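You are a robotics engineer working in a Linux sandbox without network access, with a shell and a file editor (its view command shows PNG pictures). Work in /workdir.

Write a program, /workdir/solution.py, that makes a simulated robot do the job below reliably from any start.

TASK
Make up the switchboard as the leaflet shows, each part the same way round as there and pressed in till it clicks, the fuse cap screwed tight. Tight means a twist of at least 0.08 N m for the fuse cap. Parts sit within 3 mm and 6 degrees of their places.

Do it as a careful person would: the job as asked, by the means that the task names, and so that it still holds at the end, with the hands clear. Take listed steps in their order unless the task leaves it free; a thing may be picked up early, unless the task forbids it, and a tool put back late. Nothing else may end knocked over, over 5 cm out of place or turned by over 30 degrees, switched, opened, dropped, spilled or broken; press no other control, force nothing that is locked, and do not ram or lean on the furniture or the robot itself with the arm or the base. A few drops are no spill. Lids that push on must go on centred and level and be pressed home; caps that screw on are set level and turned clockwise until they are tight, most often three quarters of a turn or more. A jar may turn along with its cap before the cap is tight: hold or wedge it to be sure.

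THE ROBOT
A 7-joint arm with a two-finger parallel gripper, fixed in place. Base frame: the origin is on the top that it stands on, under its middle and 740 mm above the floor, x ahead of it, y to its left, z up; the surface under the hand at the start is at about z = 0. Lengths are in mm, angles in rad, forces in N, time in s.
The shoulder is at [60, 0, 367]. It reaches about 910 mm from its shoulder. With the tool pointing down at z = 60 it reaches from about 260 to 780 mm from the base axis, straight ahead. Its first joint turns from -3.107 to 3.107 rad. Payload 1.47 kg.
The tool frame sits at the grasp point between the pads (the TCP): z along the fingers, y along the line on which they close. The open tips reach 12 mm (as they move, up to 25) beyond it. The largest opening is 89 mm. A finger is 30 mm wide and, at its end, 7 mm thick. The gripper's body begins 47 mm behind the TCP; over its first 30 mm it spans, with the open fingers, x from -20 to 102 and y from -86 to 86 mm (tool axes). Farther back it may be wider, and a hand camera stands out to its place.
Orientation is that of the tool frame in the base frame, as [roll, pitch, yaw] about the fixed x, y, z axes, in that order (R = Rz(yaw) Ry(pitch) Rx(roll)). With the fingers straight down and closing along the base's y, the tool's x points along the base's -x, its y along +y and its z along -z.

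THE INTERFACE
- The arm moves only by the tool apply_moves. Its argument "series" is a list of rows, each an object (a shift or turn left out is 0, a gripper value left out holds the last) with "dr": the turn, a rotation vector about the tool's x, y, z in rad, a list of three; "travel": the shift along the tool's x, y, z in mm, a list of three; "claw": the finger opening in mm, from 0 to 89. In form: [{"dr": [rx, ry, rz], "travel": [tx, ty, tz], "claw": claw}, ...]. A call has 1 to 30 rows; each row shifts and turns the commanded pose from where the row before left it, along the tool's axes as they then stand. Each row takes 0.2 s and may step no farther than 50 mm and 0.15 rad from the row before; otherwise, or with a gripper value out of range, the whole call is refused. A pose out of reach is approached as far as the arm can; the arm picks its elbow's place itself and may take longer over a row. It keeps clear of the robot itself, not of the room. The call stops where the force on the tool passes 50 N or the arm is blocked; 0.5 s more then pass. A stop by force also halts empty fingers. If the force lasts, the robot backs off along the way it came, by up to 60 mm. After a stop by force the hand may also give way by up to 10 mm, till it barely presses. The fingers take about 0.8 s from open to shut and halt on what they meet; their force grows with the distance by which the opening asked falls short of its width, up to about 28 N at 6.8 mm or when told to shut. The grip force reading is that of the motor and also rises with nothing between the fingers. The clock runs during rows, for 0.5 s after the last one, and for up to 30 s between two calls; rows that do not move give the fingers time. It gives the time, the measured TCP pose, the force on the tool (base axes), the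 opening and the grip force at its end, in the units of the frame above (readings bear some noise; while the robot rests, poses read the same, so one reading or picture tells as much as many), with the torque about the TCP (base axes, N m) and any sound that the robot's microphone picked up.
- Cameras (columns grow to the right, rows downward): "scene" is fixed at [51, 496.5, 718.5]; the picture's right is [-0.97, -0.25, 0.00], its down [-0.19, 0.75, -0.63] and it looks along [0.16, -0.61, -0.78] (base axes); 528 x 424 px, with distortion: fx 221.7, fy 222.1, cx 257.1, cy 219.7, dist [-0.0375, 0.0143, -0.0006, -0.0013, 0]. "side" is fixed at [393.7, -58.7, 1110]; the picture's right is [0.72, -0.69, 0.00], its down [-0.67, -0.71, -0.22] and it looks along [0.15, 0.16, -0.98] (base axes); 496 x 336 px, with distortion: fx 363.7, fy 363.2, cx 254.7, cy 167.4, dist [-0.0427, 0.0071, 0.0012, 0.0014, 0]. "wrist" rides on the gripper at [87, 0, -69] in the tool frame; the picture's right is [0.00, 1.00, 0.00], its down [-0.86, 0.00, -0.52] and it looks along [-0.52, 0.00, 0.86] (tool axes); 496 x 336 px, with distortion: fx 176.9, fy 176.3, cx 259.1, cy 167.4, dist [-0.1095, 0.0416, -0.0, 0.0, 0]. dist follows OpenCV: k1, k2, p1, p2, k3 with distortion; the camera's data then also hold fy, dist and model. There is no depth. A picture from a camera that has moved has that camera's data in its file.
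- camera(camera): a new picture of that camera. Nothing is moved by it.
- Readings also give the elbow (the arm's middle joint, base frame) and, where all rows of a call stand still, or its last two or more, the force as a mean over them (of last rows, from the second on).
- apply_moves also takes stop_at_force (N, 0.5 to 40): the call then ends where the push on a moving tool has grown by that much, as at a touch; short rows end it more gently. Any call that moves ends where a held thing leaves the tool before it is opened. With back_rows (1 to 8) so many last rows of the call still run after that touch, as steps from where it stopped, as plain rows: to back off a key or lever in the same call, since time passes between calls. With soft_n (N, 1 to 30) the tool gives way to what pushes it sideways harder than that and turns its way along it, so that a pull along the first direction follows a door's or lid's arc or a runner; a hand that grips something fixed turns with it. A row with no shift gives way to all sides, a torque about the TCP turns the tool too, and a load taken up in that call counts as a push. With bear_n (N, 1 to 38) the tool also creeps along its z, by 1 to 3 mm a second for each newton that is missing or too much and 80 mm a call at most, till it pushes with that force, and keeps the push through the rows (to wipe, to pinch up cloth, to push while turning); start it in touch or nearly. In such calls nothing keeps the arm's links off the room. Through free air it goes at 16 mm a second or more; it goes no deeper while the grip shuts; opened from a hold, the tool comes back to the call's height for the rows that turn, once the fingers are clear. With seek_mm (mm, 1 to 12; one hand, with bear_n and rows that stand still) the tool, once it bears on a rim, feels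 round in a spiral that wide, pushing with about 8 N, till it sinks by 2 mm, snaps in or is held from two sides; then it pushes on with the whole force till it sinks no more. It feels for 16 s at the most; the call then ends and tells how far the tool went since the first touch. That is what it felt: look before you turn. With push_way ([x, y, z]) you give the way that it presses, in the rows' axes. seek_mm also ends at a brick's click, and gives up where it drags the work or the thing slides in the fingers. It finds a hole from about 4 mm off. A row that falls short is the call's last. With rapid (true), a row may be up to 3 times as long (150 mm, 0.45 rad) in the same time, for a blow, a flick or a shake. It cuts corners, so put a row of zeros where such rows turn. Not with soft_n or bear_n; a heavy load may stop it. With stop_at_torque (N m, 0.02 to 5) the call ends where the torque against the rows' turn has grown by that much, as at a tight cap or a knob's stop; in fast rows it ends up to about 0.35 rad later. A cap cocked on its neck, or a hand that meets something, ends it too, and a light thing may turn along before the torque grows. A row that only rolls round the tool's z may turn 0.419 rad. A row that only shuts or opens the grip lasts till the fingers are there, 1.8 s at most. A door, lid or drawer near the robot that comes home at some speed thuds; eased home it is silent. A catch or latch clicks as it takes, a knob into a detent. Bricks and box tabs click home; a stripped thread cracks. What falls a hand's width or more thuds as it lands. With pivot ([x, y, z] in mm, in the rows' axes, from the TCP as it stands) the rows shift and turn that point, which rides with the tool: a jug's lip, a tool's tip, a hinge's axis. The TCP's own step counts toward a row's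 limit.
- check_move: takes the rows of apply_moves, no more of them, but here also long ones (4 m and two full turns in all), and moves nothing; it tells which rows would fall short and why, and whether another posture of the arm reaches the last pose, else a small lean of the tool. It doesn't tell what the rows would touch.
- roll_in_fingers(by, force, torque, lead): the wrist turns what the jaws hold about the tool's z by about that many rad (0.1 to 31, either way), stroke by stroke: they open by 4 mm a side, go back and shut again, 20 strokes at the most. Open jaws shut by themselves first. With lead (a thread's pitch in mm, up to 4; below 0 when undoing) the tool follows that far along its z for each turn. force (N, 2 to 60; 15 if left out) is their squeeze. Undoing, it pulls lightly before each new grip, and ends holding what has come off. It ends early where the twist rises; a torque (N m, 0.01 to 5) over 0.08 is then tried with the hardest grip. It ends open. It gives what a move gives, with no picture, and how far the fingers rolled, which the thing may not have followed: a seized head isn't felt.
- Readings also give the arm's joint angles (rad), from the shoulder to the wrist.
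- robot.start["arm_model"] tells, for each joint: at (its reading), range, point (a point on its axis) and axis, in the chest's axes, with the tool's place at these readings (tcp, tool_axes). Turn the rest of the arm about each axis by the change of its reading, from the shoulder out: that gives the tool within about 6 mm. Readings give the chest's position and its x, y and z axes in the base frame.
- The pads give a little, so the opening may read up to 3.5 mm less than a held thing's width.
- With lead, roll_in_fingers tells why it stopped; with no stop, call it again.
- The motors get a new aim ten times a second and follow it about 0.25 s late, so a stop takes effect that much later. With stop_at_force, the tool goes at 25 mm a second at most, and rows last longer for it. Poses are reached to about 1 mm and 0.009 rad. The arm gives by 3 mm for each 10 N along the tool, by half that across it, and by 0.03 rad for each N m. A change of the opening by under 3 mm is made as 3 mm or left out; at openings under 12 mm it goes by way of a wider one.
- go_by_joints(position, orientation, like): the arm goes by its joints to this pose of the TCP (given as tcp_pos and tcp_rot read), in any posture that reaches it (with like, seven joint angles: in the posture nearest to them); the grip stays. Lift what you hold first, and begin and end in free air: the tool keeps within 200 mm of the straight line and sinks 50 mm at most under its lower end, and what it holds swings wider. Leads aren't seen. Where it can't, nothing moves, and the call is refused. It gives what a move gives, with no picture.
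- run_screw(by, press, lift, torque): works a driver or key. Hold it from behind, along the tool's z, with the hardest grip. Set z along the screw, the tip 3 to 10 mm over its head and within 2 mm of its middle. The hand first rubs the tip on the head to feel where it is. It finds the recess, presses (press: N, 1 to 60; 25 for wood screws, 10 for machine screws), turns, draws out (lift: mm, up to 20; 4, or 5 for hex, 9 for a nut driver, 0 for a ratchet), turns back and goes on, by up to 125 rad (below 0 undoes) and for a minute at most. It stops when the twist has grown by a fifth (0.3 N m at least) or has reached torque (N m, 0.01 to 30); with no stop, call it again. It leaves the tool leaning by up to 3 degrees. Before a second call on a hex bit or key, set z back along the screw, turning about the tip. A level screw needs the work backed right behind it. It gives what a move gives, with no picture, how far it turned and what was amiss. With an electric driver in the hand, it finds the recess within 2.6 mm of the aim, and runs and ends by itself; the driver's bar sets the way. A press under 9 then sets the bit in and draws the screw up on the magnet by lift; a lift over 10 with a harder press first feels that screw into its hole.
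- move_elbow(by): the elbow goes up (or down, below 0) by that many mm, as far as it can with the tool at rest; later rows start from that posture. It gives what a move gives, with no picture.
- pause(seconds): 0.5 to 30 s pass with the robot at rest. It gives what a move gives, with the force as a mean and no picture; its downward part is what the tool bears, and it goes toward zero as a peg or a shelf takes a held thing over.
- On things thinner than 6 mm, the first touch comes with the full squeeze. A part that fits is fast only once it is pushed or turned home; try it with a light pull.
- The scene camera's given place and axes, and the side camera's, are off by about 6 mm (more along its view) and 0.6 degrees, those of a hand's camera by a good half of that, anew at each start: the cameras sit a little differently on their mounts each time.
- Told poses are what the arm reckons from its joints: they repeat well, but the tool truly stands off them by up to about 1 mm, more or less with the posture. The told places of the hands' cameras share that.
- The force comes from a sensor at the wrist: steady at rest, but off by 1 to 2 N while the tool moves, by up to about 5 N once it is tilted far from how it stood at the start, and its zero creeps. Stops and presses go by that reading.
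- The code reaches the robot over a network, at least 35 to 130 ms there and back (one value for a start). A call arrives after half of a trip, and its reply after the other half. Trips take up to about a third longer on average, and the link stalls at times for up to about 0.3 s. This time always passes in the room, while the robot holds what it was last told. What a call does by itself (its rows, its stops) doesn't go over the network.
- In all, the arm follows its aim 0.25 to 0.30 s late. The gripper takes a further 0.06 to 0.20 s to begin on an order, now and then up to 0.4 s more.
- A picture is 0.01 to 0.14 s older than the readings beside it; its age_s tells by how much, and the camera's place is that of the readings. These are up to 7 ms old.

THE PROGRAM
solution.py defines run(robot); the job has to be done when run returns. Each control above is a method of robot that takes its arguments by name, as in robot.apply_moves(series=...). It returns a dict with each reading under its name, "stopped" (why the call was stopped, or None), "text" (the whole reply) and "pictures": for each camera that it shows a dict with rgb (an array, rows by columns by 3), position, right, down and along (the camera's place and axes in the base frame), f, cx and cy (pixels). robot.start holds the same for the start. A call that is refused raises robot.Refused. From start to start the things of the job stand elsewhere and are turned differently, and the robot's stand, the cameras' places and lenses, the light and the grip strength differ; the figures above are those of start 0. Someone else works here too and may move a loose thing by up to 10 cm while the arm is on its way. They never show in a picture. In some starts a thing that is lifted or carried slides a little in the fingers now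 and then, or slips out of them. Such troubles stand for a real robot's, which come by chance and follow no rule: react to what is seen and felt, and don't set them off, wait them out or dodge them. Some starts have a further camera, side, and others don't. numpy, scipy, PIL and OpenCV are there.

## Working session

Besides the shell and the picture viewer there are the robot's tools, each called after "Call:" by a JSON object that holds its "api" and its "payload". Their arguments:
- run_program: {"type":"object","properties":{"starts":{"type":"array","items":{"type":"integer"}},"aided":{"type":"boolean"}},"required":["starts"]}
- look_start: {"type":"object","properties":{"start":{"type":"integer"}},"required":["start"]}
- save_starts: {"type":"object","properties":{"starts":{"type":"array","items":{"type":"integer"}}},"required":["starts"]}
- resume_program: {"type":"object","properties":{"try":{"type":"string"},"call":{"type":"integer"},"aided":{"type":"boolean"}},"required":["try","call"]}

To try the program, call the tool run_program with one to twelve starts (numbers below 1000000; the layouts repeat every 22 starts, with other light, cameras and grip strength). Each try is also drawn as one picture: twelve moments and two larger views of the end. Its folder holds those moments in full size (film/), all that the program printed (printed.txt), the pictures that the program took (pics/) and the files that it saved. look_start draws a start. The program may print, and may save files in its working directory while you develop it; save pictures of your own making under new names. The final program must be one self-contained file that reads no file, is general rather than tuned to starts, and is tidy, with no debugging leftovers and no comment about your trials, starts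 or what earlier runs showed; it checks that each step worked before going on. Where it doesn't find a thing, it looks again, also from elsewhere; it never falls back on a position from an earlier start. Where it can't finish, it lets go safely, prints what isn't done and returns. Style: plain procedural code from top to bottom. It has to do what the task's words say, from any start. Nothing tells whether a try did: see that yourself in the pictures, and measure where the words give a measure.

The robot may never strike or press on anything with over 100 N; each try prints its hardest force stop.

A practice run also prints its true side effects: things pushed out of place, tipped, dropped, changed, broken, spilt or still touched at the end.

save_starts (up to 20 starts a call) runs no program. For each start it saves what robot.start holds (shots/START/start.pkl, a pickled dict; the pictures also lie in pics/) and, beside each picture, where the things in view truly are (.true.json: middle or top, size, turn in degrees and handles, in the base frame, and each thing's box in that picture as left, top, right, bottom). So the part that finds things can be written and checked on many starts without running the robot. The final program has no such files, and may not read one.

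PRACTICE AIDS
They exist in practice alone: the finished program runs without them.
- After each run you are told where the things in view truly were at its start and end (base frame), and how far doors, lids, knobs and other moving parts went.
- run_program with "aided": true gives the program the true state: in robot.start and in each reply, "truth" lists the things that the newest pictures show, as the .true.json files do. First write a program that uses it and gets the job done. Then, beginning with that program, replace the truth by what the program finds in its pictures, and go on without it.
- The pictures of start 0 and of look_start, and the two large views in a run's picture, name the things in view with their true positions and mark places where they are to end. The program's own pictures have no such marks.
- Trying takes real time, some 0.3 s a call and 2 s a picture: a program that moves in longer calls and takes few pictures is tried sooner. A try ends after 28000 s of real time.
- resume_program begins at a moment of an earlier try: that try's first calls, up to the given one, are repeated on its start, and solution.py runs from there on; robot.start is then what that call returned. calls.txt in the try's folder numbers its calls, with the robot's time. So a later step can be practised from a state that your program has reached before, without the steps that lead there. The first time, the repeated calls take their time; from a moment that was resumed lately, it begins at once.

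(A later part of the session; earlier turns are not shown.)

View /workdir/v/a.png

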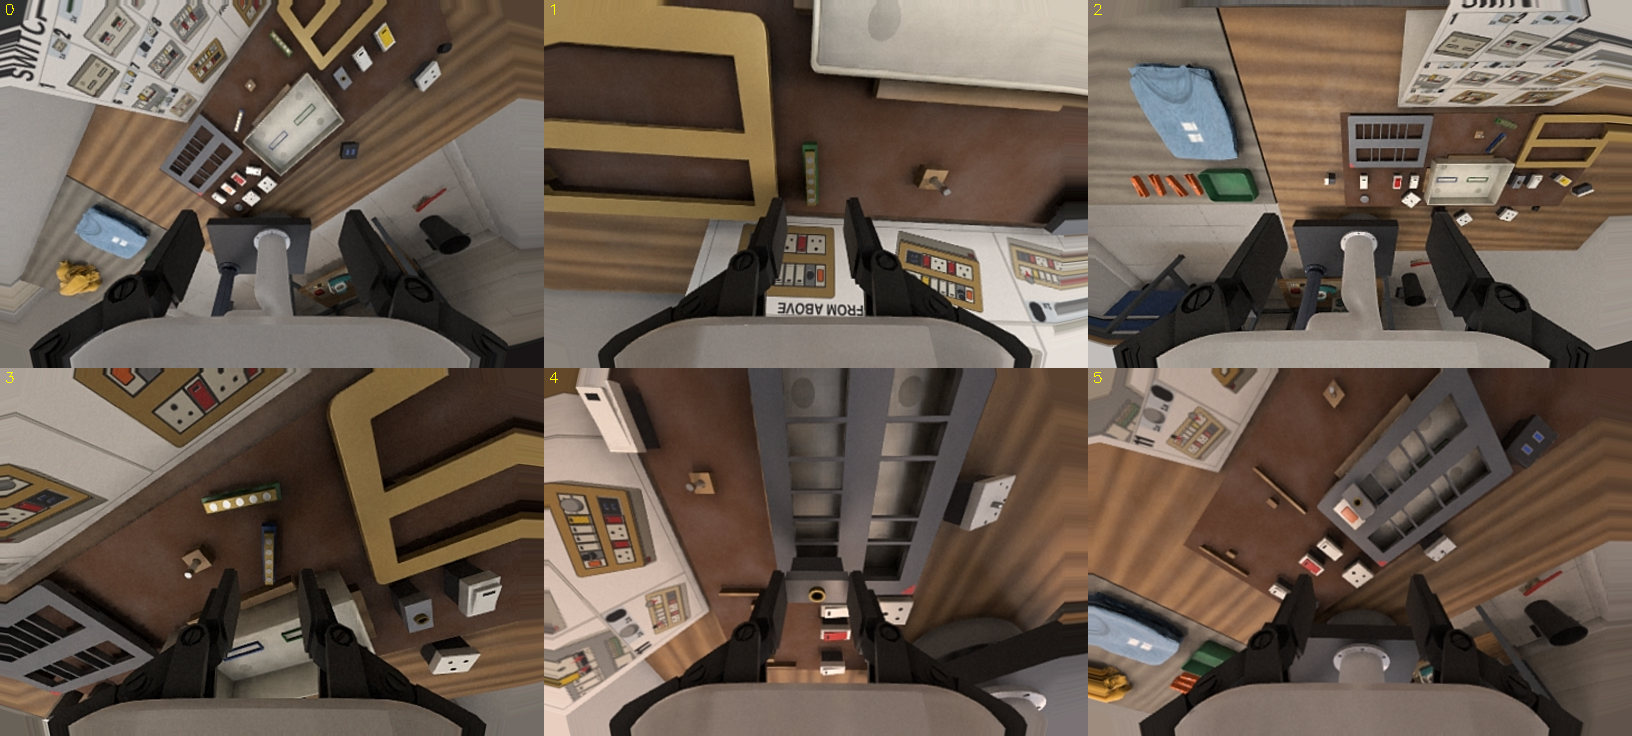

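```bash
cd /workdir; ls; wc -l dev/p*.py; cat dev/p0_head.py dev/p2_camera.py
```

```text
base.py
dev
exp.py
meas.py
pics
runs
shots
solution.py
start0
tl.py
up.py
v
   63 dev/p0_head.py
  210 dev/p1_models.py
  144 dev/p2_camera.py
  141 dev/p3_colour.py
  351 dev/p4_find.py
  119 dev/p5_room.py
  178 dev/p6_grips.py
  128 dev/p7_move.py
  191 dev/p8_look.py
  302 dev/p9_job.py
 1827 total
"""Makes up the switchboard with the wrist camera, the force sensor and the microphone.

The parts are found by fitting solid models to the pictures, gripped where the hand has room,
stood upright where need be, and pressed into their places in the leaflet's order.
Lengths are in mm, angles in rad and forces in N. A pose is a pair (position, rotation matrix).
"""
import itertools

import cv2
import numpy as np
from scipy import ndimage, optimize
from scipy.spatial.transform import Rotation

UP = np.array([0., 0., 1.])
RANDOM = np.random.default_rng(1)


# ---------------------------------------------------------------- poses

def turn(vector):
    return cv2.Rodrigues(np.asarray(vector, float))[0]


def turn_of(matrix):
    return Rotation.from_matrix(matrix).as_rotvec()


def placed(x=0., y=0., z=0., yaw=0.):
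    return np.array([x, y, z], float), turn(UP * yaw)


def down(yaw):
    """The tool pointing down, its camera on the side of the given direction."""
    return turn(UP * yaw) @ np.diag([1., -1., -1.])


def chain(outer, inner):
    return outer[0] + outer[1] @ inner[0], outer[1] @ inner[1]


def inverse(pose):
    return -pose[1].T @ pose[0], pose[1].T


def carry(pose, points):
    return np.asarray(points, float) @ pose[1].T + pose[0]


def shifted(pose, shift):
    return pose[0] + shift, pose[1]


def yaw_of(pose):
    return np.arctan2(pose[1][1, 0], pose[1][0, 0])


def tilt_of(pose):
    return np.arccos(np.clip(pose[1][2, 2], -1, 1))


def apart(a, b):
    return np.linalg.norm(a[0] - b[0]), np.linalg.norm(turn_of(a[1] @ b[1].T))


# ---------------------------------------------------------------- pictures

SIZE = (544, 368)
CAMERA = {'error': np.zeros(6)}


def learn_camera(picture, rgb):
    """Notes the lens, how far dim pictures must be brightened, and the colour cast on the hand's grey body."""
    lens = np.array([[picture['f'], 0, picture['cx']], [0, picture['fy'], picture['cy']], [0, 0, 1]])
    ideal = np.array([[picture['f'], 0, SIZE[0] / 2], [0, picture['f'], SIZE[1] / 2], [0, 0, 1]])
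    shadows, middle = np.percentile(rgb.mean(2), (5, 50)).tolist()
    boost = max(1., 75 / (middle - shadows))
    black = max(0., 24 - shadows * boost)
    cast = (np.median(rgb[305:330, 200:320].reshape(-1, 3), 0) * boost + black) / (138, 133, 123)
    CAMERA.update(f=picture['f'], boost=boost, black=black, cast=cast / cast.mean(),
                  map=cv2.initUndistortRectifyMap(lens, np.array(picture['dist'], float), None, ideal, SIZE, cv2.CV_32FC1))


def view_from(picture, tool, opening):
    """A wrist picture without its lens distortion, and a mask of what the hand leaves free."""
    rgb = np.asarray(picture['rgb'], np.float32)
    if 'map' not in CAMERA:
        learn_camera(picture, rgb)
    u, v = CAMERA['map']
    rgb = rgb * CAMERA['boost'] + CAMERA['black']
    axes = Rotation.from_matrix(np.array([picture['right'], picture['down'], picture['along']]).T).as_matrix()
    view = {'rgb': cv2.remap(rgb, u, v, cv2.INTER_CUBIC, borderMode=cv2.BORDER_REPLICATE),
            'told': (np.array(picture['position'], float), axes), 'hand': fingers(tool, opening),
            'inside': (u > 1) & (v > 1) & (u < rgb.shape[1] - 2) & (v < 280)}
    view['free'] = view['inside'] & ~ndimage.binary_dilation(trace(eye_of(view), view['hand'])[1], iterations=6)
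    return view


def eye_of(view, error=None):
    """The camera's pose, corrected for how it sits on its mount."""
    error = CAMERA['error'] if error is None else error
    return chain(view['told'], (error[:3], turn(error[3:] / 100)))


def project(eye, points):
    local = (points - eye[0]) @ eye[1]
    return local[..., :2] * (CAMERA['f'] / np.maximum(local[..., 2:], 5)) + np.array(SIZE) / 2


def pixels(image, spots):
    """The nearest pixels; the picture's border stands for all that lies outside."""
    return image[np.clip(spots[..., 1] + .5, 0, SIZE[1] - 1).astype(int), np.clip(spots[..., 0] + .5, 0, SIZE[0] - 1).astype(int)]


def trace(eye, things, window=(0, 0, *SIZE), fine=1):
    """Draws (name, pose) pairs into a window of the picture.

    Gives each pixel's inverse depth and face number (0 for none), and each face's stuff and thing.
    """
    x, y = (((np.arange(window[k] * fine, window[k + 2] * fine, dtype=np.float32) + .5) / fine - .5 - SIZE[k] / 2) / CAMERA['f']
            for k in (0, 1))
    near, faces, stuffs, owners = np.zeros((len(y), len(x)), np.float32), np.zeros((len(y), len(x)), np.int32), [STUFF['wood']], [-1]
    for owner, (name, pose) in enumerate(things):
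        own = chain(inverse(pose), eye)
        for piece in SHAPES[name]:
            normals, offsets = planes_of(piece)
            gaps = offsets - normals @ own[0]
            corners = (corners_of(piece) - own[0]) @ own[1]
            spots = corners[:, :2] / np.maximum(corners[:, 2:], .01)
            cols, rows = (slice(*np.searchsorted(axis, (spots[:, k].min(), spots[:, k].max()))) for k, axis in enumerate((x, y)))
            front = gaps < 0
            if not front.any() or not near[rows, cols].size or corners[:, 2].max() < 0:
                continue
            a, b, c = (normals @ own[1] / (gaps[:, None] + 1e-9)).T.astype(np.float32)[..., None, None]
            meets = a * x[cols] + (b * y[rows, None] + c)
            first = meets[front].min(0)
            hit = (first > meets[~front].max(0)) & (first > near[rows, cols])
            near[rows, cols][hit] = first[hit]
            faces[rows, cols][hit] = len(stuffs) + meets[front][:, hit].argmin(0)
            stuffs += list(STUFF[piece[0]] + slant_of(normals[front] @ pose[1][2]))
            owners += [owner] * front.sum()
    return near, faces, np.array(stuffs), np.array(owners)


def find_edges(view, eye, edges, reach, sign):
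    """Looks across each model edge for the strongest step; sign 1 wants the solid brighter, 0 takes any step."""
    spots = project(eye, edges[:, :3])
    along = project(eye, edges[:, :3] + edges[:, 6:9]) - spots
    along /= np.linalg.norm(along, axis=1)[:, None] + 1e-9
    across = np.c_[along[:, 1], -along[:, 0]]
    across *= np.sign((across * (project(eye, edges[:, :3] + edges[:, 3:6]) - spots)).sum(1))[:, None]
    steps = np.arange(-reach - 1.25, reach + 1.26, .25)
    line = spots[:, None] + across[:, None] * steps[:, None]
    profile = sum(cv2.remap(view['rgb'], (line + k * along[:, None]).astype(np.float32), None, cv2.INTER_CUBIC) for k in (-1, 0, 1)) / 3
    change = profile[:, :-6] - profile[:, 6:]
    strength = sign * change.sum(2) / 1.7 if sign else np.linalg.norm(change, axis=2)
    steps, rows = steps[3:-3], np.arange(len(edges))
    peaks = (strength[:, 1:-1] >= strength[:, :-2]) & (strength[:, 1:-1] >= strength[:, 2:])
    best = (peaks * strength[:, 1:-1] * np.exp(-.7 * (steps[1:-1] / reach) ** 2)).argmax(1) + 1
    before, peak, after = (strength[rows, best + k] for k in (-1, 0, 1))
    offset = steps[best] + .125 * np.clip((after - before) / (2 * peak - before - after + 1e-9), -2, 2)
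    return spots + across * offset[:, None], across, (peak > 7) & peaks[rows, best - 1] & pixels(view['free'], spots)


def fit_edges(views, things, reaches, play, calibrate=False):
    """Moves things, given as (edges, pose, sign), till their edges lie on those in the views.

    play tells how far each thing may shift and turn (in 0.01 rad) along and about its own axes.
    Returns the poses and the share of edge points that were found in their places.
    """
    edges = [np.c_[rows, np.cross(UP, rows[:, 3:6])] for rows, _, _ in things]
    spring = 1 / np.r_[np.tile(play, len(things)), [5, 5, 5, 1, 1, 1] if calibrate else []]
    state = np.zeros(len(spring))

    def unpack(state):
        poses = [chain(pose, (s[:3], turn(s[3:] / 100))) for (_, pose, _), s in zip(things, state.reshape(-1, 6))]
        return poses, [eye_of(view, CAMERA['error'] + (state[-6:] if calibrate else 0)) for view in views]

    def misses(state, found):
        poses, eyes = unpack(state)
        return np.concatenate([((project(eyes[v], carry(poses[t], points)) - spots) * across).sum(1)
                               for v, t, points, spots, across in found])

    for reach in reaches:
        poses, eyes = unpack(state)
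        found, sought = [], 0
        for (v, view), (t, pose) in itertools.product(enumerate(views), enumerate(poses)):
            rows = np.c_[carry(pose, edges[t][:, :3]), edges[t][:, 3:6] @ pose[1].T, edges[t][:, 6:] @ pose[1].T]
            sight = eyes[v][0] - rows[:, :3]
            clear = (sight @ pose[1][:, 2] > .55 * np.linalg.norm(sight, axis=1)) & pixels(view['free'], project(eyes[v], rows[:, :3]))
            clear &= ((sight * rows[:, 3:6]).sum(1) < 0) | (things[t][2] <= 0)
            if clear.any():
                spots, across, good = find_edges(view, eyes[v], rows[clear], reach, things[t][2])
                found.append((v, t, edges[t][clear][good, :3], spots[good], across[good]))
                sought += clear.sum()
        if sum(len(points) for _, _, points, _, _ in found) < 8:
            return poses, 0.
        for _ in range(3):
            miss = misses(state, found)
            slopes = np.array([(misses(state + .01 * unit, found) - miss) / .01 for unit in np.eye(len(state))])
            weighted = slopes / (1 + (4 * miss / reach) ** 2)
            state -= np.linalg.solve(weighted @ slopes.T + np.diag(spring ** 2), weighted @ miss + spring ** 2 * state)
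    share = (abs(misses(state, found)) < .7).sum() / sought
    poses, _ = unpack(state)
    if calibrate:
        CAMERA['error'] = CAMERA['error'] + state[-6:]
    return poses, share
```

```bash
cd /workdir; cat dev/p1_models.py dev/p3_colour.py
```

```text
# ---------------------------------------------------------------- what the things look like

# For each stuff: its shades on faces that look up, and on upright faces, in a neutral light.
DARK = [(10, 8, 6), (23, 19, 15), (38, 35, 31)]
COLOURS = {
    'white': ([(140, 136, 124), (214, 211, 198), (290, 285, 265)], [(45, 40, 32), (86, 79, 67), (160, 152, 135)]),
    'black': ([(25, 25, 24), (95, 95, 92)], DARK),
    'slate': ([(38, 38, 38), (61, 61, 62), (150, 150, 155)], DARK),
    'grey': ([(75, 75, 75), (150, 150, 150)], [(28, 26, 24), (75, 72, 68)]),
    'steel': ([(70, 70, 70), (132, 130, 124), (270, 265, 245)], [(30, 24, 20), (52, 42, 36), (130, 122, 108)]),
    'mark': ([(25, 22, 18), (130, 122, 110)], [(10, 8, 6), (70, 65, 58)]),
    'red': ([(130, 35, 32), (181, 50, 46), (230, 65, 60), (250, 190, 180)], [(45, 14, 12), (140, 40, 35)]),
    'orange': ([(190, 95, 35), (250, 135, 50), (260, 215, 170)], [(90, 42, 16), (200, 100, 38)]),
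    'yellow': ([(165, 138, 45), (235, 198, 62), (255, 235, 150)], [(60, 48, 16), (175, 145, 46)]),
    'brass': ([(70, 60, 35), (124, 106, 58), (240, 205, 120), (255, 255, 230)], [(35, 28, 15), (90, 72, 40)]),
    'blue': ([(60, 80, 150), (36, 40, 66), (80, 78, 88)], [(14, 15, 25), (30, 38, 85)]),
    'green': ([(60, 115, 62), (35, 52, 26), (95, 100, 62)], [(12, 18, 8), (32, 62, 26)]),
    'gold': ([(130, 104, 58), (166, 137, 80), (250, 220, 140)], [(45, 33, 15), (100, 78, 40)]),
    'cream': ([(110, 104, 90), (200, 193, 173), (255, 250, 230)], [(55, 50, 40), (170, 163, 143)]),
    'port': ([(60, 72, 135), (140, 155, 200)], [(25, 30, 60), (80, 90, 140)]),
    'mat': ([(48, 34, 26), (80, 58, 45), (120, 90, 74)], [(26, 18, 13), (48, 34, 26)]),
    'wood': ([(55, 43, 31), (104, 83, 61), (185, 142, 100)], [(32, 24, 17), (55, 43, 31)]),
}
STUFF = {name: 3 * k for k, name in enumerate(COLOURS)}
SHADES = [(name, np.array(shades)) for name, (top, side) in COLOURS.items() for shades in (top, side + top, side)]


def slant_of(rise):
    """Which shades suit a face whose normal rises so: 0 looks up, 1 slants, 2 is upright."""
    return np.int32(rise < .85) + (rise < .2)


def block(colour, x, y, low, high, at=(0, 0)):
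    """An upright prism, given by its half sizes."""
    return colour, np.array([(x, y), (-x, y), (-x, -y), (x, -y)], float) + at, low, high


def disc(colour, radius, low, high, at=(0, 0)):
    angles = np.linspace(0, 2 * np.pi, 20 if radius > 5 else 8, endpoint=False)
    return colour, radius * np.c_[np.cos(angles), np.sin(angles)] + at, low, high


def module(colour, half, *marks):
    return [block(colour, half, 22.5, 22, 31), block('black', half - 1.8, 20.3, 0, 22), *marks]


def switch(colour):
    rocker = [block(colour, 8.8, 5.87, 31, 34.6 + .8 * step, (0, 11.74 * step)) for step in (-1, 0, 1)]
    return module('white', 11.5, *rocker, block('mark', 4.5, 2, 35.4, 35.6, (0, 12)))


def bar(colour):
    return [block(colour, 30, 6, 0, 11), block('brass', 27, 4, 11, 17),
            *[disc('steel', 2.6, 17, 18, (x, 0)) for x in (-21, -10.5, 0, 10.5, 21)]]


def frame(colour, x, y, height, far, near, window):
    """A flat frame with a middle rib and two rows of windows, each row given by its crossbars."""
    rails = [block(colour, x, 34 - window, 0, height)]
    for side, bars in ((1, far), (-1, near)):
        rails.append(block(colour, x, (y - 34 - window) / 2, 0, height, (0, side * (y + 34 + window) / 2)))
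        rails += [block(colour, (b - a) / 2, window, 0, height, ((a + b) / 2, side * 34)) for a, b in bars]
    return rails


def crossbars(*places):
    return [(-113, -92.5), (92.5, 113), *[(x - 1.5, x + 1.5) for x in places]]


SHAPES = {
    'neutral bar': bar('blue'),
    'earth bar': bar('green'),
    'lamp': module('white', 11.5, block('orange', 6.8, 11.8, 31, 34)),
    'fuse holder': module('grey', 11.5, disc('brass', 5.8, 31, 36), disc('mark', 3.5, 36, 36.1)),
    'light switch': switch('white'),
    'bell push': switch('yellow'),
    'power switch': switch('red'),
    'fan regulator': module('white', 23.25, disc('steel', 3, 31, 40), *[
        disc('mark', 2 - k / 5, 31, 31.2, 19.2 * np.array([np.cos(k * np.pi / 4), np.sin(k * np.pi / 4)]))
        for k in range(5)]),
    'socket': module('white', 23.25, disc('mark', 4, 31, 31.2, (0, 11)),
                     *[disc('mark', 3, 31, 31.2, (x, -8.3)) for x in (-9.5, 9.5)]),
    'charger': module('slate', 23.25, *[piece for y in (-8, 8) for piece in (
        block('steel', 7.5, 3.7, 31, 31.5, (0, y)), block('port', 6, 2.2, 31.5, 31.7, (0, y)))]),
    'knob': [disc('steel', 14.8, 0, 14.4), disc('steel', 13.5, 14.4, 15), disc('mark', 3.2, -.1, 0)],
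    'fuse cap': [disc('black', 9.4, 0, 18), disc('mark', 5.6, -.1, 0)],
    'fuse': [disc('white', 3, .1, 31.9), disc('steel', 3.2, 0, 7), disc('steel', 3.2, 25, 32)],
    'grid': frame('grey', 113, 75, 13, crossbars(-70.5, -47, -23.5, 0, 23.5, 47), crossbars(-47, -23.5, 23.5, 47), 20.8),
    'face plate': frame('gold', 115, 77, 8, *[[(-115, -94.5), (94.5, 115)]] * 2, 23.25),
    'box': [block('cream', 110, 72, 12, 15), *[block('cream', 113, 1.5, 12, 57, (0, y)) for y in (-73.5, 73.5)],
            *[block('cream', 1.5, 72, 12, 57, (x, 0)) for x in (-111.5, 111.5)],
            block('blue', 32, 8, 15, 15.2, (-50, 0)), block('green', 32, 8, 15, 15.2, (50, 0))],
    'mat': [block('mat', 390, 160, 0, 12, (0, 45)), block('wood', 9.5, 9.5, 12, 26, (0, 150)),
            *[block('wood', 2.5, 50, 12, 24, (x, 127)) for x in (-358, -152, 152, 358)],
            *[block('wood', 5, 7, 12, 26, (x, 127)) for x in (-330, -180, 180, 330)],
            *[block('wood', 68, 5.5, 12, 24, (0, y)) for y in (-81.5, 81.5)],
            *[block('wood', 5.5, 45, 12, 24, (x, 0)) for x in (-119.5, 119.5)]],
    'leaflet': [block('white', 212, 4, 0, 315)],
    'stand': [block('black', 139, 173, 70, 102, (3, 37)), disc('black', 132, 0, 70),
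              disc('white', 55, 102, 300, (60, 0)), disc('black', 40, 102, 900, (-85, 160))],
    'finger': [block('black', 15, 3.5, -20, 0, (0, 3.5)), block('black', 15, 5.5, -40, -20, (0, 5.5)),
               block('black', 15, 9.5, -52, -40, (0, 9.5)), block('black', 15, 18, -72, -52, (0, 18))],
    'palm': [block('grey', 22, 50, -77, -47), block('grey', 38, 58, -170, -77), block('grey', 42, 42, -295, -170),
             block('black', 12, 30, -127, -73, (-48, 0)), block('black', 27, 6, -140, -85, (63, 0)),
             block('black', 17, 16, -105, -60, (99, 0))],
    'link': [block('white', 48, 48, -48, 48)],
    'table': [block('wood', 1500, 1500, -50, 0)],
    'walls': [block('white', 900, 50, 0, 1500, (0, 455)), block('white', 50, 900, 0, 1500, (675, 0))],
    'easel': [block('white', 215, 70, -60, 315, (0, 70))],
    'box margin': [*[block('cream', 122, 4.5, 12, 57, (0, y)) for y in (-79.5, 79.5)],
                   *[block('cream', 4.5, 75, 12, 57, (x, 0)) for x in (-117.5, 117.5)]],
}
ROUND = ('knob', 'fuse cap', 'fuse')
FRAMES = ('grid', 'face plate')
MODELS = {}


def corners_of(piece):
    _, outline, low, high = piece
    return np.vstack([np.c_[outline, np.full(len(outline), z)] for z in (low, high)])


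def outward(outline):
    along = np.roll(outline, -1, 0) - outline
    return np.c_[along[:, 1], -along[:, 0]] / np.linalg.norm(along, axis=1)[:, None]


def planes_of(piece):
    """The normals of a prism's faces, and how far out along them the faces lie."""
    if id(piece) not in MODELS:
        _, outline, low, high = piece
        sides = outward(outline)
        MODELS[id(piece)] = (np.vstack([np.c_[sides, np.zeros(len(sides))], -UP, UP]),
                             np.r_[(outline * sides).sum(1), -low, high], piece)
    return MODELS[id(piece)][:2]


def depth_in(piece, points):
    """How deep points lie in a prism; below 0 outside."""
    normals, offsets = planes_of(piece)
    return (offsets[:, None] - normals @ points.T).min(0)


def spread(length, gap):
    count = max(1, int(np.ceil(length / gap)))
    return (np.arange(count) + .5) / count


def surface(name, gap):
    """Points about gap apart on a shape's open surface: rows of position, normal, area, colour."""
    if (name, gap) not in MODELS:
        rows = []
        for piece in SHAPES[name]:
            colour, outline, low, high = piece
            code, least, size = STUFF[colour], outline.min(0), np.ptp(outline, axis=0)
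            flat = np.array([[*(least + size * (u, v)), low] for u in spread(size[0], gap) for v in spread(size[1], gap)])
            area = size.prod() / len(flat)
            for x, y, _ in flat[depth_in(piece, flat) >= 0]:
                rows += [(x, y, high, 0, 0, 1, area, code), (x, y, low, 0, 0, -1, area, code)]
            if high - low > 1:
                for a, b, normal in zip(outline, np.roll(outline, -1, 0), outward(outline)):
                    length = np.linalg.norm(b - a)
                    spots = list(itertools.product(spread(length, gap), spread(high - low, gap)))
                    rows += [(*(a + (b - a) * u), low + (high - low) * v, *normal, 0, length * (high - low) / len(spots), code)
                             for u, v in spots]
        rows = np.array(rows)
        covered = np.any([depth_in(piece, rows[:, :3] + .05 * rows[:, 3:6]) > 0 for piece in SHAPES[name]], axis=0)
        MODELS[name, gap] = rows[~covered].astype(np.float32)
    return MODELS[name, gap]


def rim(x, y, z, gap, at=(0, 0), sign=1):
    """Points along the outline of a level rectangle: rows of position and the way out of the solid."""
    _, outline, _, _ = block('', x, y, z, z, at)
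    return np.array([(*(a + (b - a) * u), z, *(sign * normal), 0)
                     for a, b, normal in zip(outline, np.roll(outline, -1, 0), outward(outline))
                     for u in .1 + .8 * spread(np.linalg.norm(b - a), gap)])


def edges_of(name):
    """The top edges by which the box or a frame is measured."""
    if name == 'box':
        return rim(113, 75, 57, 8)
    x, y, z, window = (113, 75, 13, (92.5, 20.8)) if name == 'grid' else (115, 77, 8, (94.5, 23.25))
    return np.vstack([rim(x, y, z, 8), *[rim(*window, z, 10, (0, row), -1) for row in (-34, 34)]])


def corners_in(name):
    return np.vstack([corners_of(piece) for piece in SHAPES[name]])


def same_turns(name):
    """The turns about its upright that make no difference to a part."""
    if name in ROUND:
        return np.arange(24) * np.pi / 12
    return (0, np.pi) if name in ('lamp', 'fuse holder', 'charger', 'neutral bar', 'earth bar') else (0,)


def centre_of(name):
    return UP * max(high for _, _, _, high in SHAPES[name][:2]) / 2


def fingertip(opening):
    """How far the tips reach beyond the TCP."""
    return np.sqrt(55 ** 2 - (opening - 17) ** 2 / 4) - 29.8


def fingers(tool, opening):
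    return [('finger', chain(tool, placed(0, side * opening / 2, fingertip(opening), np.pi * (side < 0)))) for side in (1, -1)]

# ---------------------------------------------------------------- matching by colour

BINS = 48


def learn_colours(gain):
    """Tabulates how well each pixel colour suits each stuff, for a camera with these gains."""
    axis = (np.arange(BINS, dtype=np.float32) + .5) * 16 / BINS
    cube = np.array(np.meshgrid(axis, axis, axis, indexing='ij')).reshape(3, -1)
    slack, table = (.2 + .016 * cube.mean(0)) ** 2, []
    for name, shades in SHADES:
        grey, squares = shades.mean(1)[:, None], []
        for vividness in (.87, 1, 1.13) if name in ('mat', 'wood') else (.55, .7, .85, 1, 1.12, 1.24):
            line = np.sqrt(np.clip((grey + vividness * (shades - grey)) * gain, 0, 255)).astype(np.float32)
            for a, b in zip(line, line[1:]):
                off, way = cube - a[:, None], b - a
                share = np.clip(way @ off / (way @ way + 1e-6), 0, 1)
                squares.append(((off - way[:, None] * share) ** 2).sum(0))
        length = np.linalg.norm(np.diff(np.sqrt(shades), axis=0), axis=1).sum()
        table.append(-2.5 * np.log1p(np.min(squares, axis=0) / slack / 3) - .5 * np.log(length + 1))
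    CAMERA['suits'], CAMERA['gain'] = np.array(table, np.float32), gain


def colour_codes(view):
    level = (np.sqrt(np.clip(view['rgb'], 0, 255)) * BINS / 16).astype(np.int32)
    return (level[..., 0] * BINS + level[..., 1]) * BINS + level[..., 2]


def explain(view, known):
    """Notes for each pixel how well the known things or the bare table explain it, and how far it sees."""
    suits, code = CAMERA['suits'], colour_codes(view)
    near, faces, stuffs, owners = trace(eye_of(view), known + view['hand'])
    names = np.array([name for name, _ in known + view['hand']] + ['table'])[owners]
    usual = np.maximum(suits[[STUFF['mat'], STUFF['wood']]].max(0), suits[[STUFF['mat'] + 2, STUFF['wood'] + 2]].max(0) - 1)[code]
    for stuff in set(stuffs) - {STUFF[name] + k for name in ('mat', 'wood') for k in range(3)}:
        there = cv2.dilate(np.uint8(stuffs == stuff)[faces], np.ones((5, 5))) > 0
        shaded = stuff + (stuff == STUFF['cream'] and len(WORLD['fitted']) > 2)
        usual[there] = np.maximum(usual[there], suits[stuff:shaded + 1, code[there]].max(0))
    blind = cv2.dilate(np.uint8(np.isin(names, ('leaflet', 'stand')))[faces], np.ones((7, 7))) > 0
    usual[blind] = suits.max(0)[code[blind]]
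    view.update(code=code, usual=usual, range=view['inside'] * (5 + 1 / np.maximum(cv2.dilate(near, np.ones((3, 3))), 1e-4)))


def lookup(view, points):
    """The pixels at which points show, as flat indices, and whether they are in sight."""
    eye = eye_of(view)
    local = (points - eye[0].astype(np.float32)) @ eye[1].astype(np.float32)
    scale = np.float32(CAMERA['f']) / np.maximum(local[..., 2], 5)
    u, v = (np.clip(local[..., k] * scale + (SIZE[k] / 2 + .5), 0, SIZE[k] - 1).astype(np.int32) for k in (0, 1))
    index = v * SIZE[0] + u
    return index, (local[..., 2] > 5) & (local[..., 2] < view['range'].take(index))


def likeness(model, positions, rotations, views):
    """For many poses of a model: by how much it explains the views better than what is known, in mm2."""
    rotations = rotations.transpose(0, 2, 1).astype(np.float32)
    points, normals = model[:, :3] @ rotations + positions[:, None].astype(np.float32), model[:, 3:6] @ rotations
    rows = (model[:, 7].astype(np.int32) + slant_of(normals[..., 2])) * BINS ** 3
    total = 0
    for view in views:
        sight = eye_of(view)[0].astype(np.float32) - points
        facing = np.einsum('ijk,ijk->ij', sight, normals).clip(0) / np.sqrt(np.einsum('ijk,ijk->ij', sight, sight))
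        index, seen = lookup(view, points)
        gain = CAMERA['suits'].take(rows + view['code'].take(index)) - view['usual'].take(index)
        total = total + (gain.clip(-2.5, 2.5) * facing * seen) @ model[:, 6]
    return total / len(views)


def climb(score, state, spread_by, rounds, count=100):
    """Cross-entropy search for the state with the highest score."""
    state, spread_by = np.array(state, float), np.array(spread_by, float)
    for _ in range(rounds):
        tries = state + RANDOM.normal(size=(count, len(state))) * spread_by
        tries[0] = state
        best = tries[np.argsort(-score(tries))[:count // 8]]
        state, spread_by = best.mean(0), .7 * best.std(0) + .3 * spread_by
    return score(state[None])[0], state


# ---------------------------------------------------------------- matching by drawing

def blur(image, width):
    return cv2.GaussianBlur(image, (0, 0), width).reshape(image.shape)


def compare(view, name, pose):
    """Draws a part, each face in the shade that suits the view best.

    Returns the fine detail of the picture there, what the drawing leaves of it, and how the drawing changes with the pose.
    """
    eye, fine = eye_of(view), 3
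    spots = project(eye, carry(pose, corners_in(name)))
    left, top, right, bottom = window = np.r_[spots.min(0) - 5, spots.max(0) + 6].clip(0, SIZE * 2).astype(int)
    if min(right - left, bottom - top) < 8:
        return np.zeros(0), np.zeros(0), np.zeros((6, 0))
    near, faces, stuffs, _ = trace(eye, [(name, pose)], window, fine)
    picture, (v, u) = view['rgb'][top:bottom, left:right], np.mgrid[top:bottom, left:right]
    cells = np.arange(u.size).reshape(u.shape).repeat(fine, 0).repeat(fine, 1)
    cover = np.bincount((cells * len(stuffs) + faces).ravel(), minlength=u.size * len(stuffs))
    cover = blur(np.float32(cover / fine ** 2).reshape(*u.shape, -1), .62)
    depth = 1 / np.maximum(cv2.dilate(near, np.ones((13, 13)))[1::fine, 1::fine], 1e-4)
    bare = np.float32(cover[..., :1] > .97)
    behind = blur(picture * bare, 1.2) / (blur(bare, 1.2) + 1e-9)
    used = (bare[..., 0] == 0) & (depth < view['range'][top:bottom, left:right].clip(0, 2000))
    shares, rest = cover[used][:, 1:], (picture - cover[..., :1] * behind)[used]
    nominal = np.array([np.mean(shades[:3], 0) for _, shades in SHADES])[stuffs[1:]] * CAMERA['gain']
    shades = np.linalg.solve(shares.T @ shares + .2 * np.eye(len(nominal)), shares.T @ rest + .2 * nominal)
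    drawing = np.float32(cover[..., :1] * behind + cover[..., 1:] @ shades)
    x, y = (u - SIZE[0] / 2) / CAMERA['f'], (v - SIZE[1] / 2) / CAMERA['f']
    arm = np.dstack([x, y, 1 + 0 * x]) * depth[..., None] @ eye[1].T + eye[0] - carry(pose, centre_of(name))
    arm *= used[..., None]
    slope_v, slope_u = (np.gradient(drawing, axis=k) - cover[..., :1] * np.gradient(behind, axis=k) for k in (0, 1))
    pull = np.stack([slope_u, slope_v, -slope_u * x[..., None] - slope_v * y[..., None]], -1) @ eye[1].T
    pull *= (-CAMERA['f'] / depth)[..., None, None]
    slopes = np.concatenate([pull, np.cross(arm[:, :, None], pull) / 20], -1).reshape(*u.shape, 18)
    stack, mask = np.float32(np.dstack([picture, picture - drawing, slopes])), np.float32(used[..., None])
    detail = (stack - blur(stack * mask, 2.5) / (blur(mask, 2.5) + 1e-9))[used]
    return detail[:, :3].ravel(), detail[:, 3:6].ravel(), detail[:, 6:].reshape(-1, 6).T


def align(views, name, pose, play, axes=np.eye(3), rounds=7):
    """Moves a part till its drawing matches the views. Returns the pose and the share of detail that it explains.

    play tells how far it may shift and turn (in 0.05 rad) along and about the axes.
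    """
    frame_of = np.kron(np.eye(2), axes)
    springs, moved, centre = frame_of @ np.diag(1 / np.square(play)) @ frame_of.T, np.zeros(6), centre_of(name)
    for _ in range(rounds):
        detail, miss, slopes = (np.concatenate(parts, -1) for parts in zip(*[compare(view, name, pose) for view in views]))
        if len(miss) < 90:
            return pose, 0.
        scale = 4 + 2 * np.median(abs(miss))
        weighted = slopes / (scale ** 2 + miss ** 2 / 4) / 10
        step = np.linalg.solve(weighted @ slopes.T + springs, weighted @ miss - springs @ moved)
        step *= min(1.2, 1.5 / abs(step).max())
        rotation = turn(step[3:] / 20) @ pose[1]
        pose, moved = (carry(pose, centre) + step[:3] - rotation @ centre, rotation), moved + step
        if abs(step).max() < .04:
            break
    return pose, 1 - (abs(miss) ** 1.5).sum() / (abs(detail) ** 1.5).sum()
```

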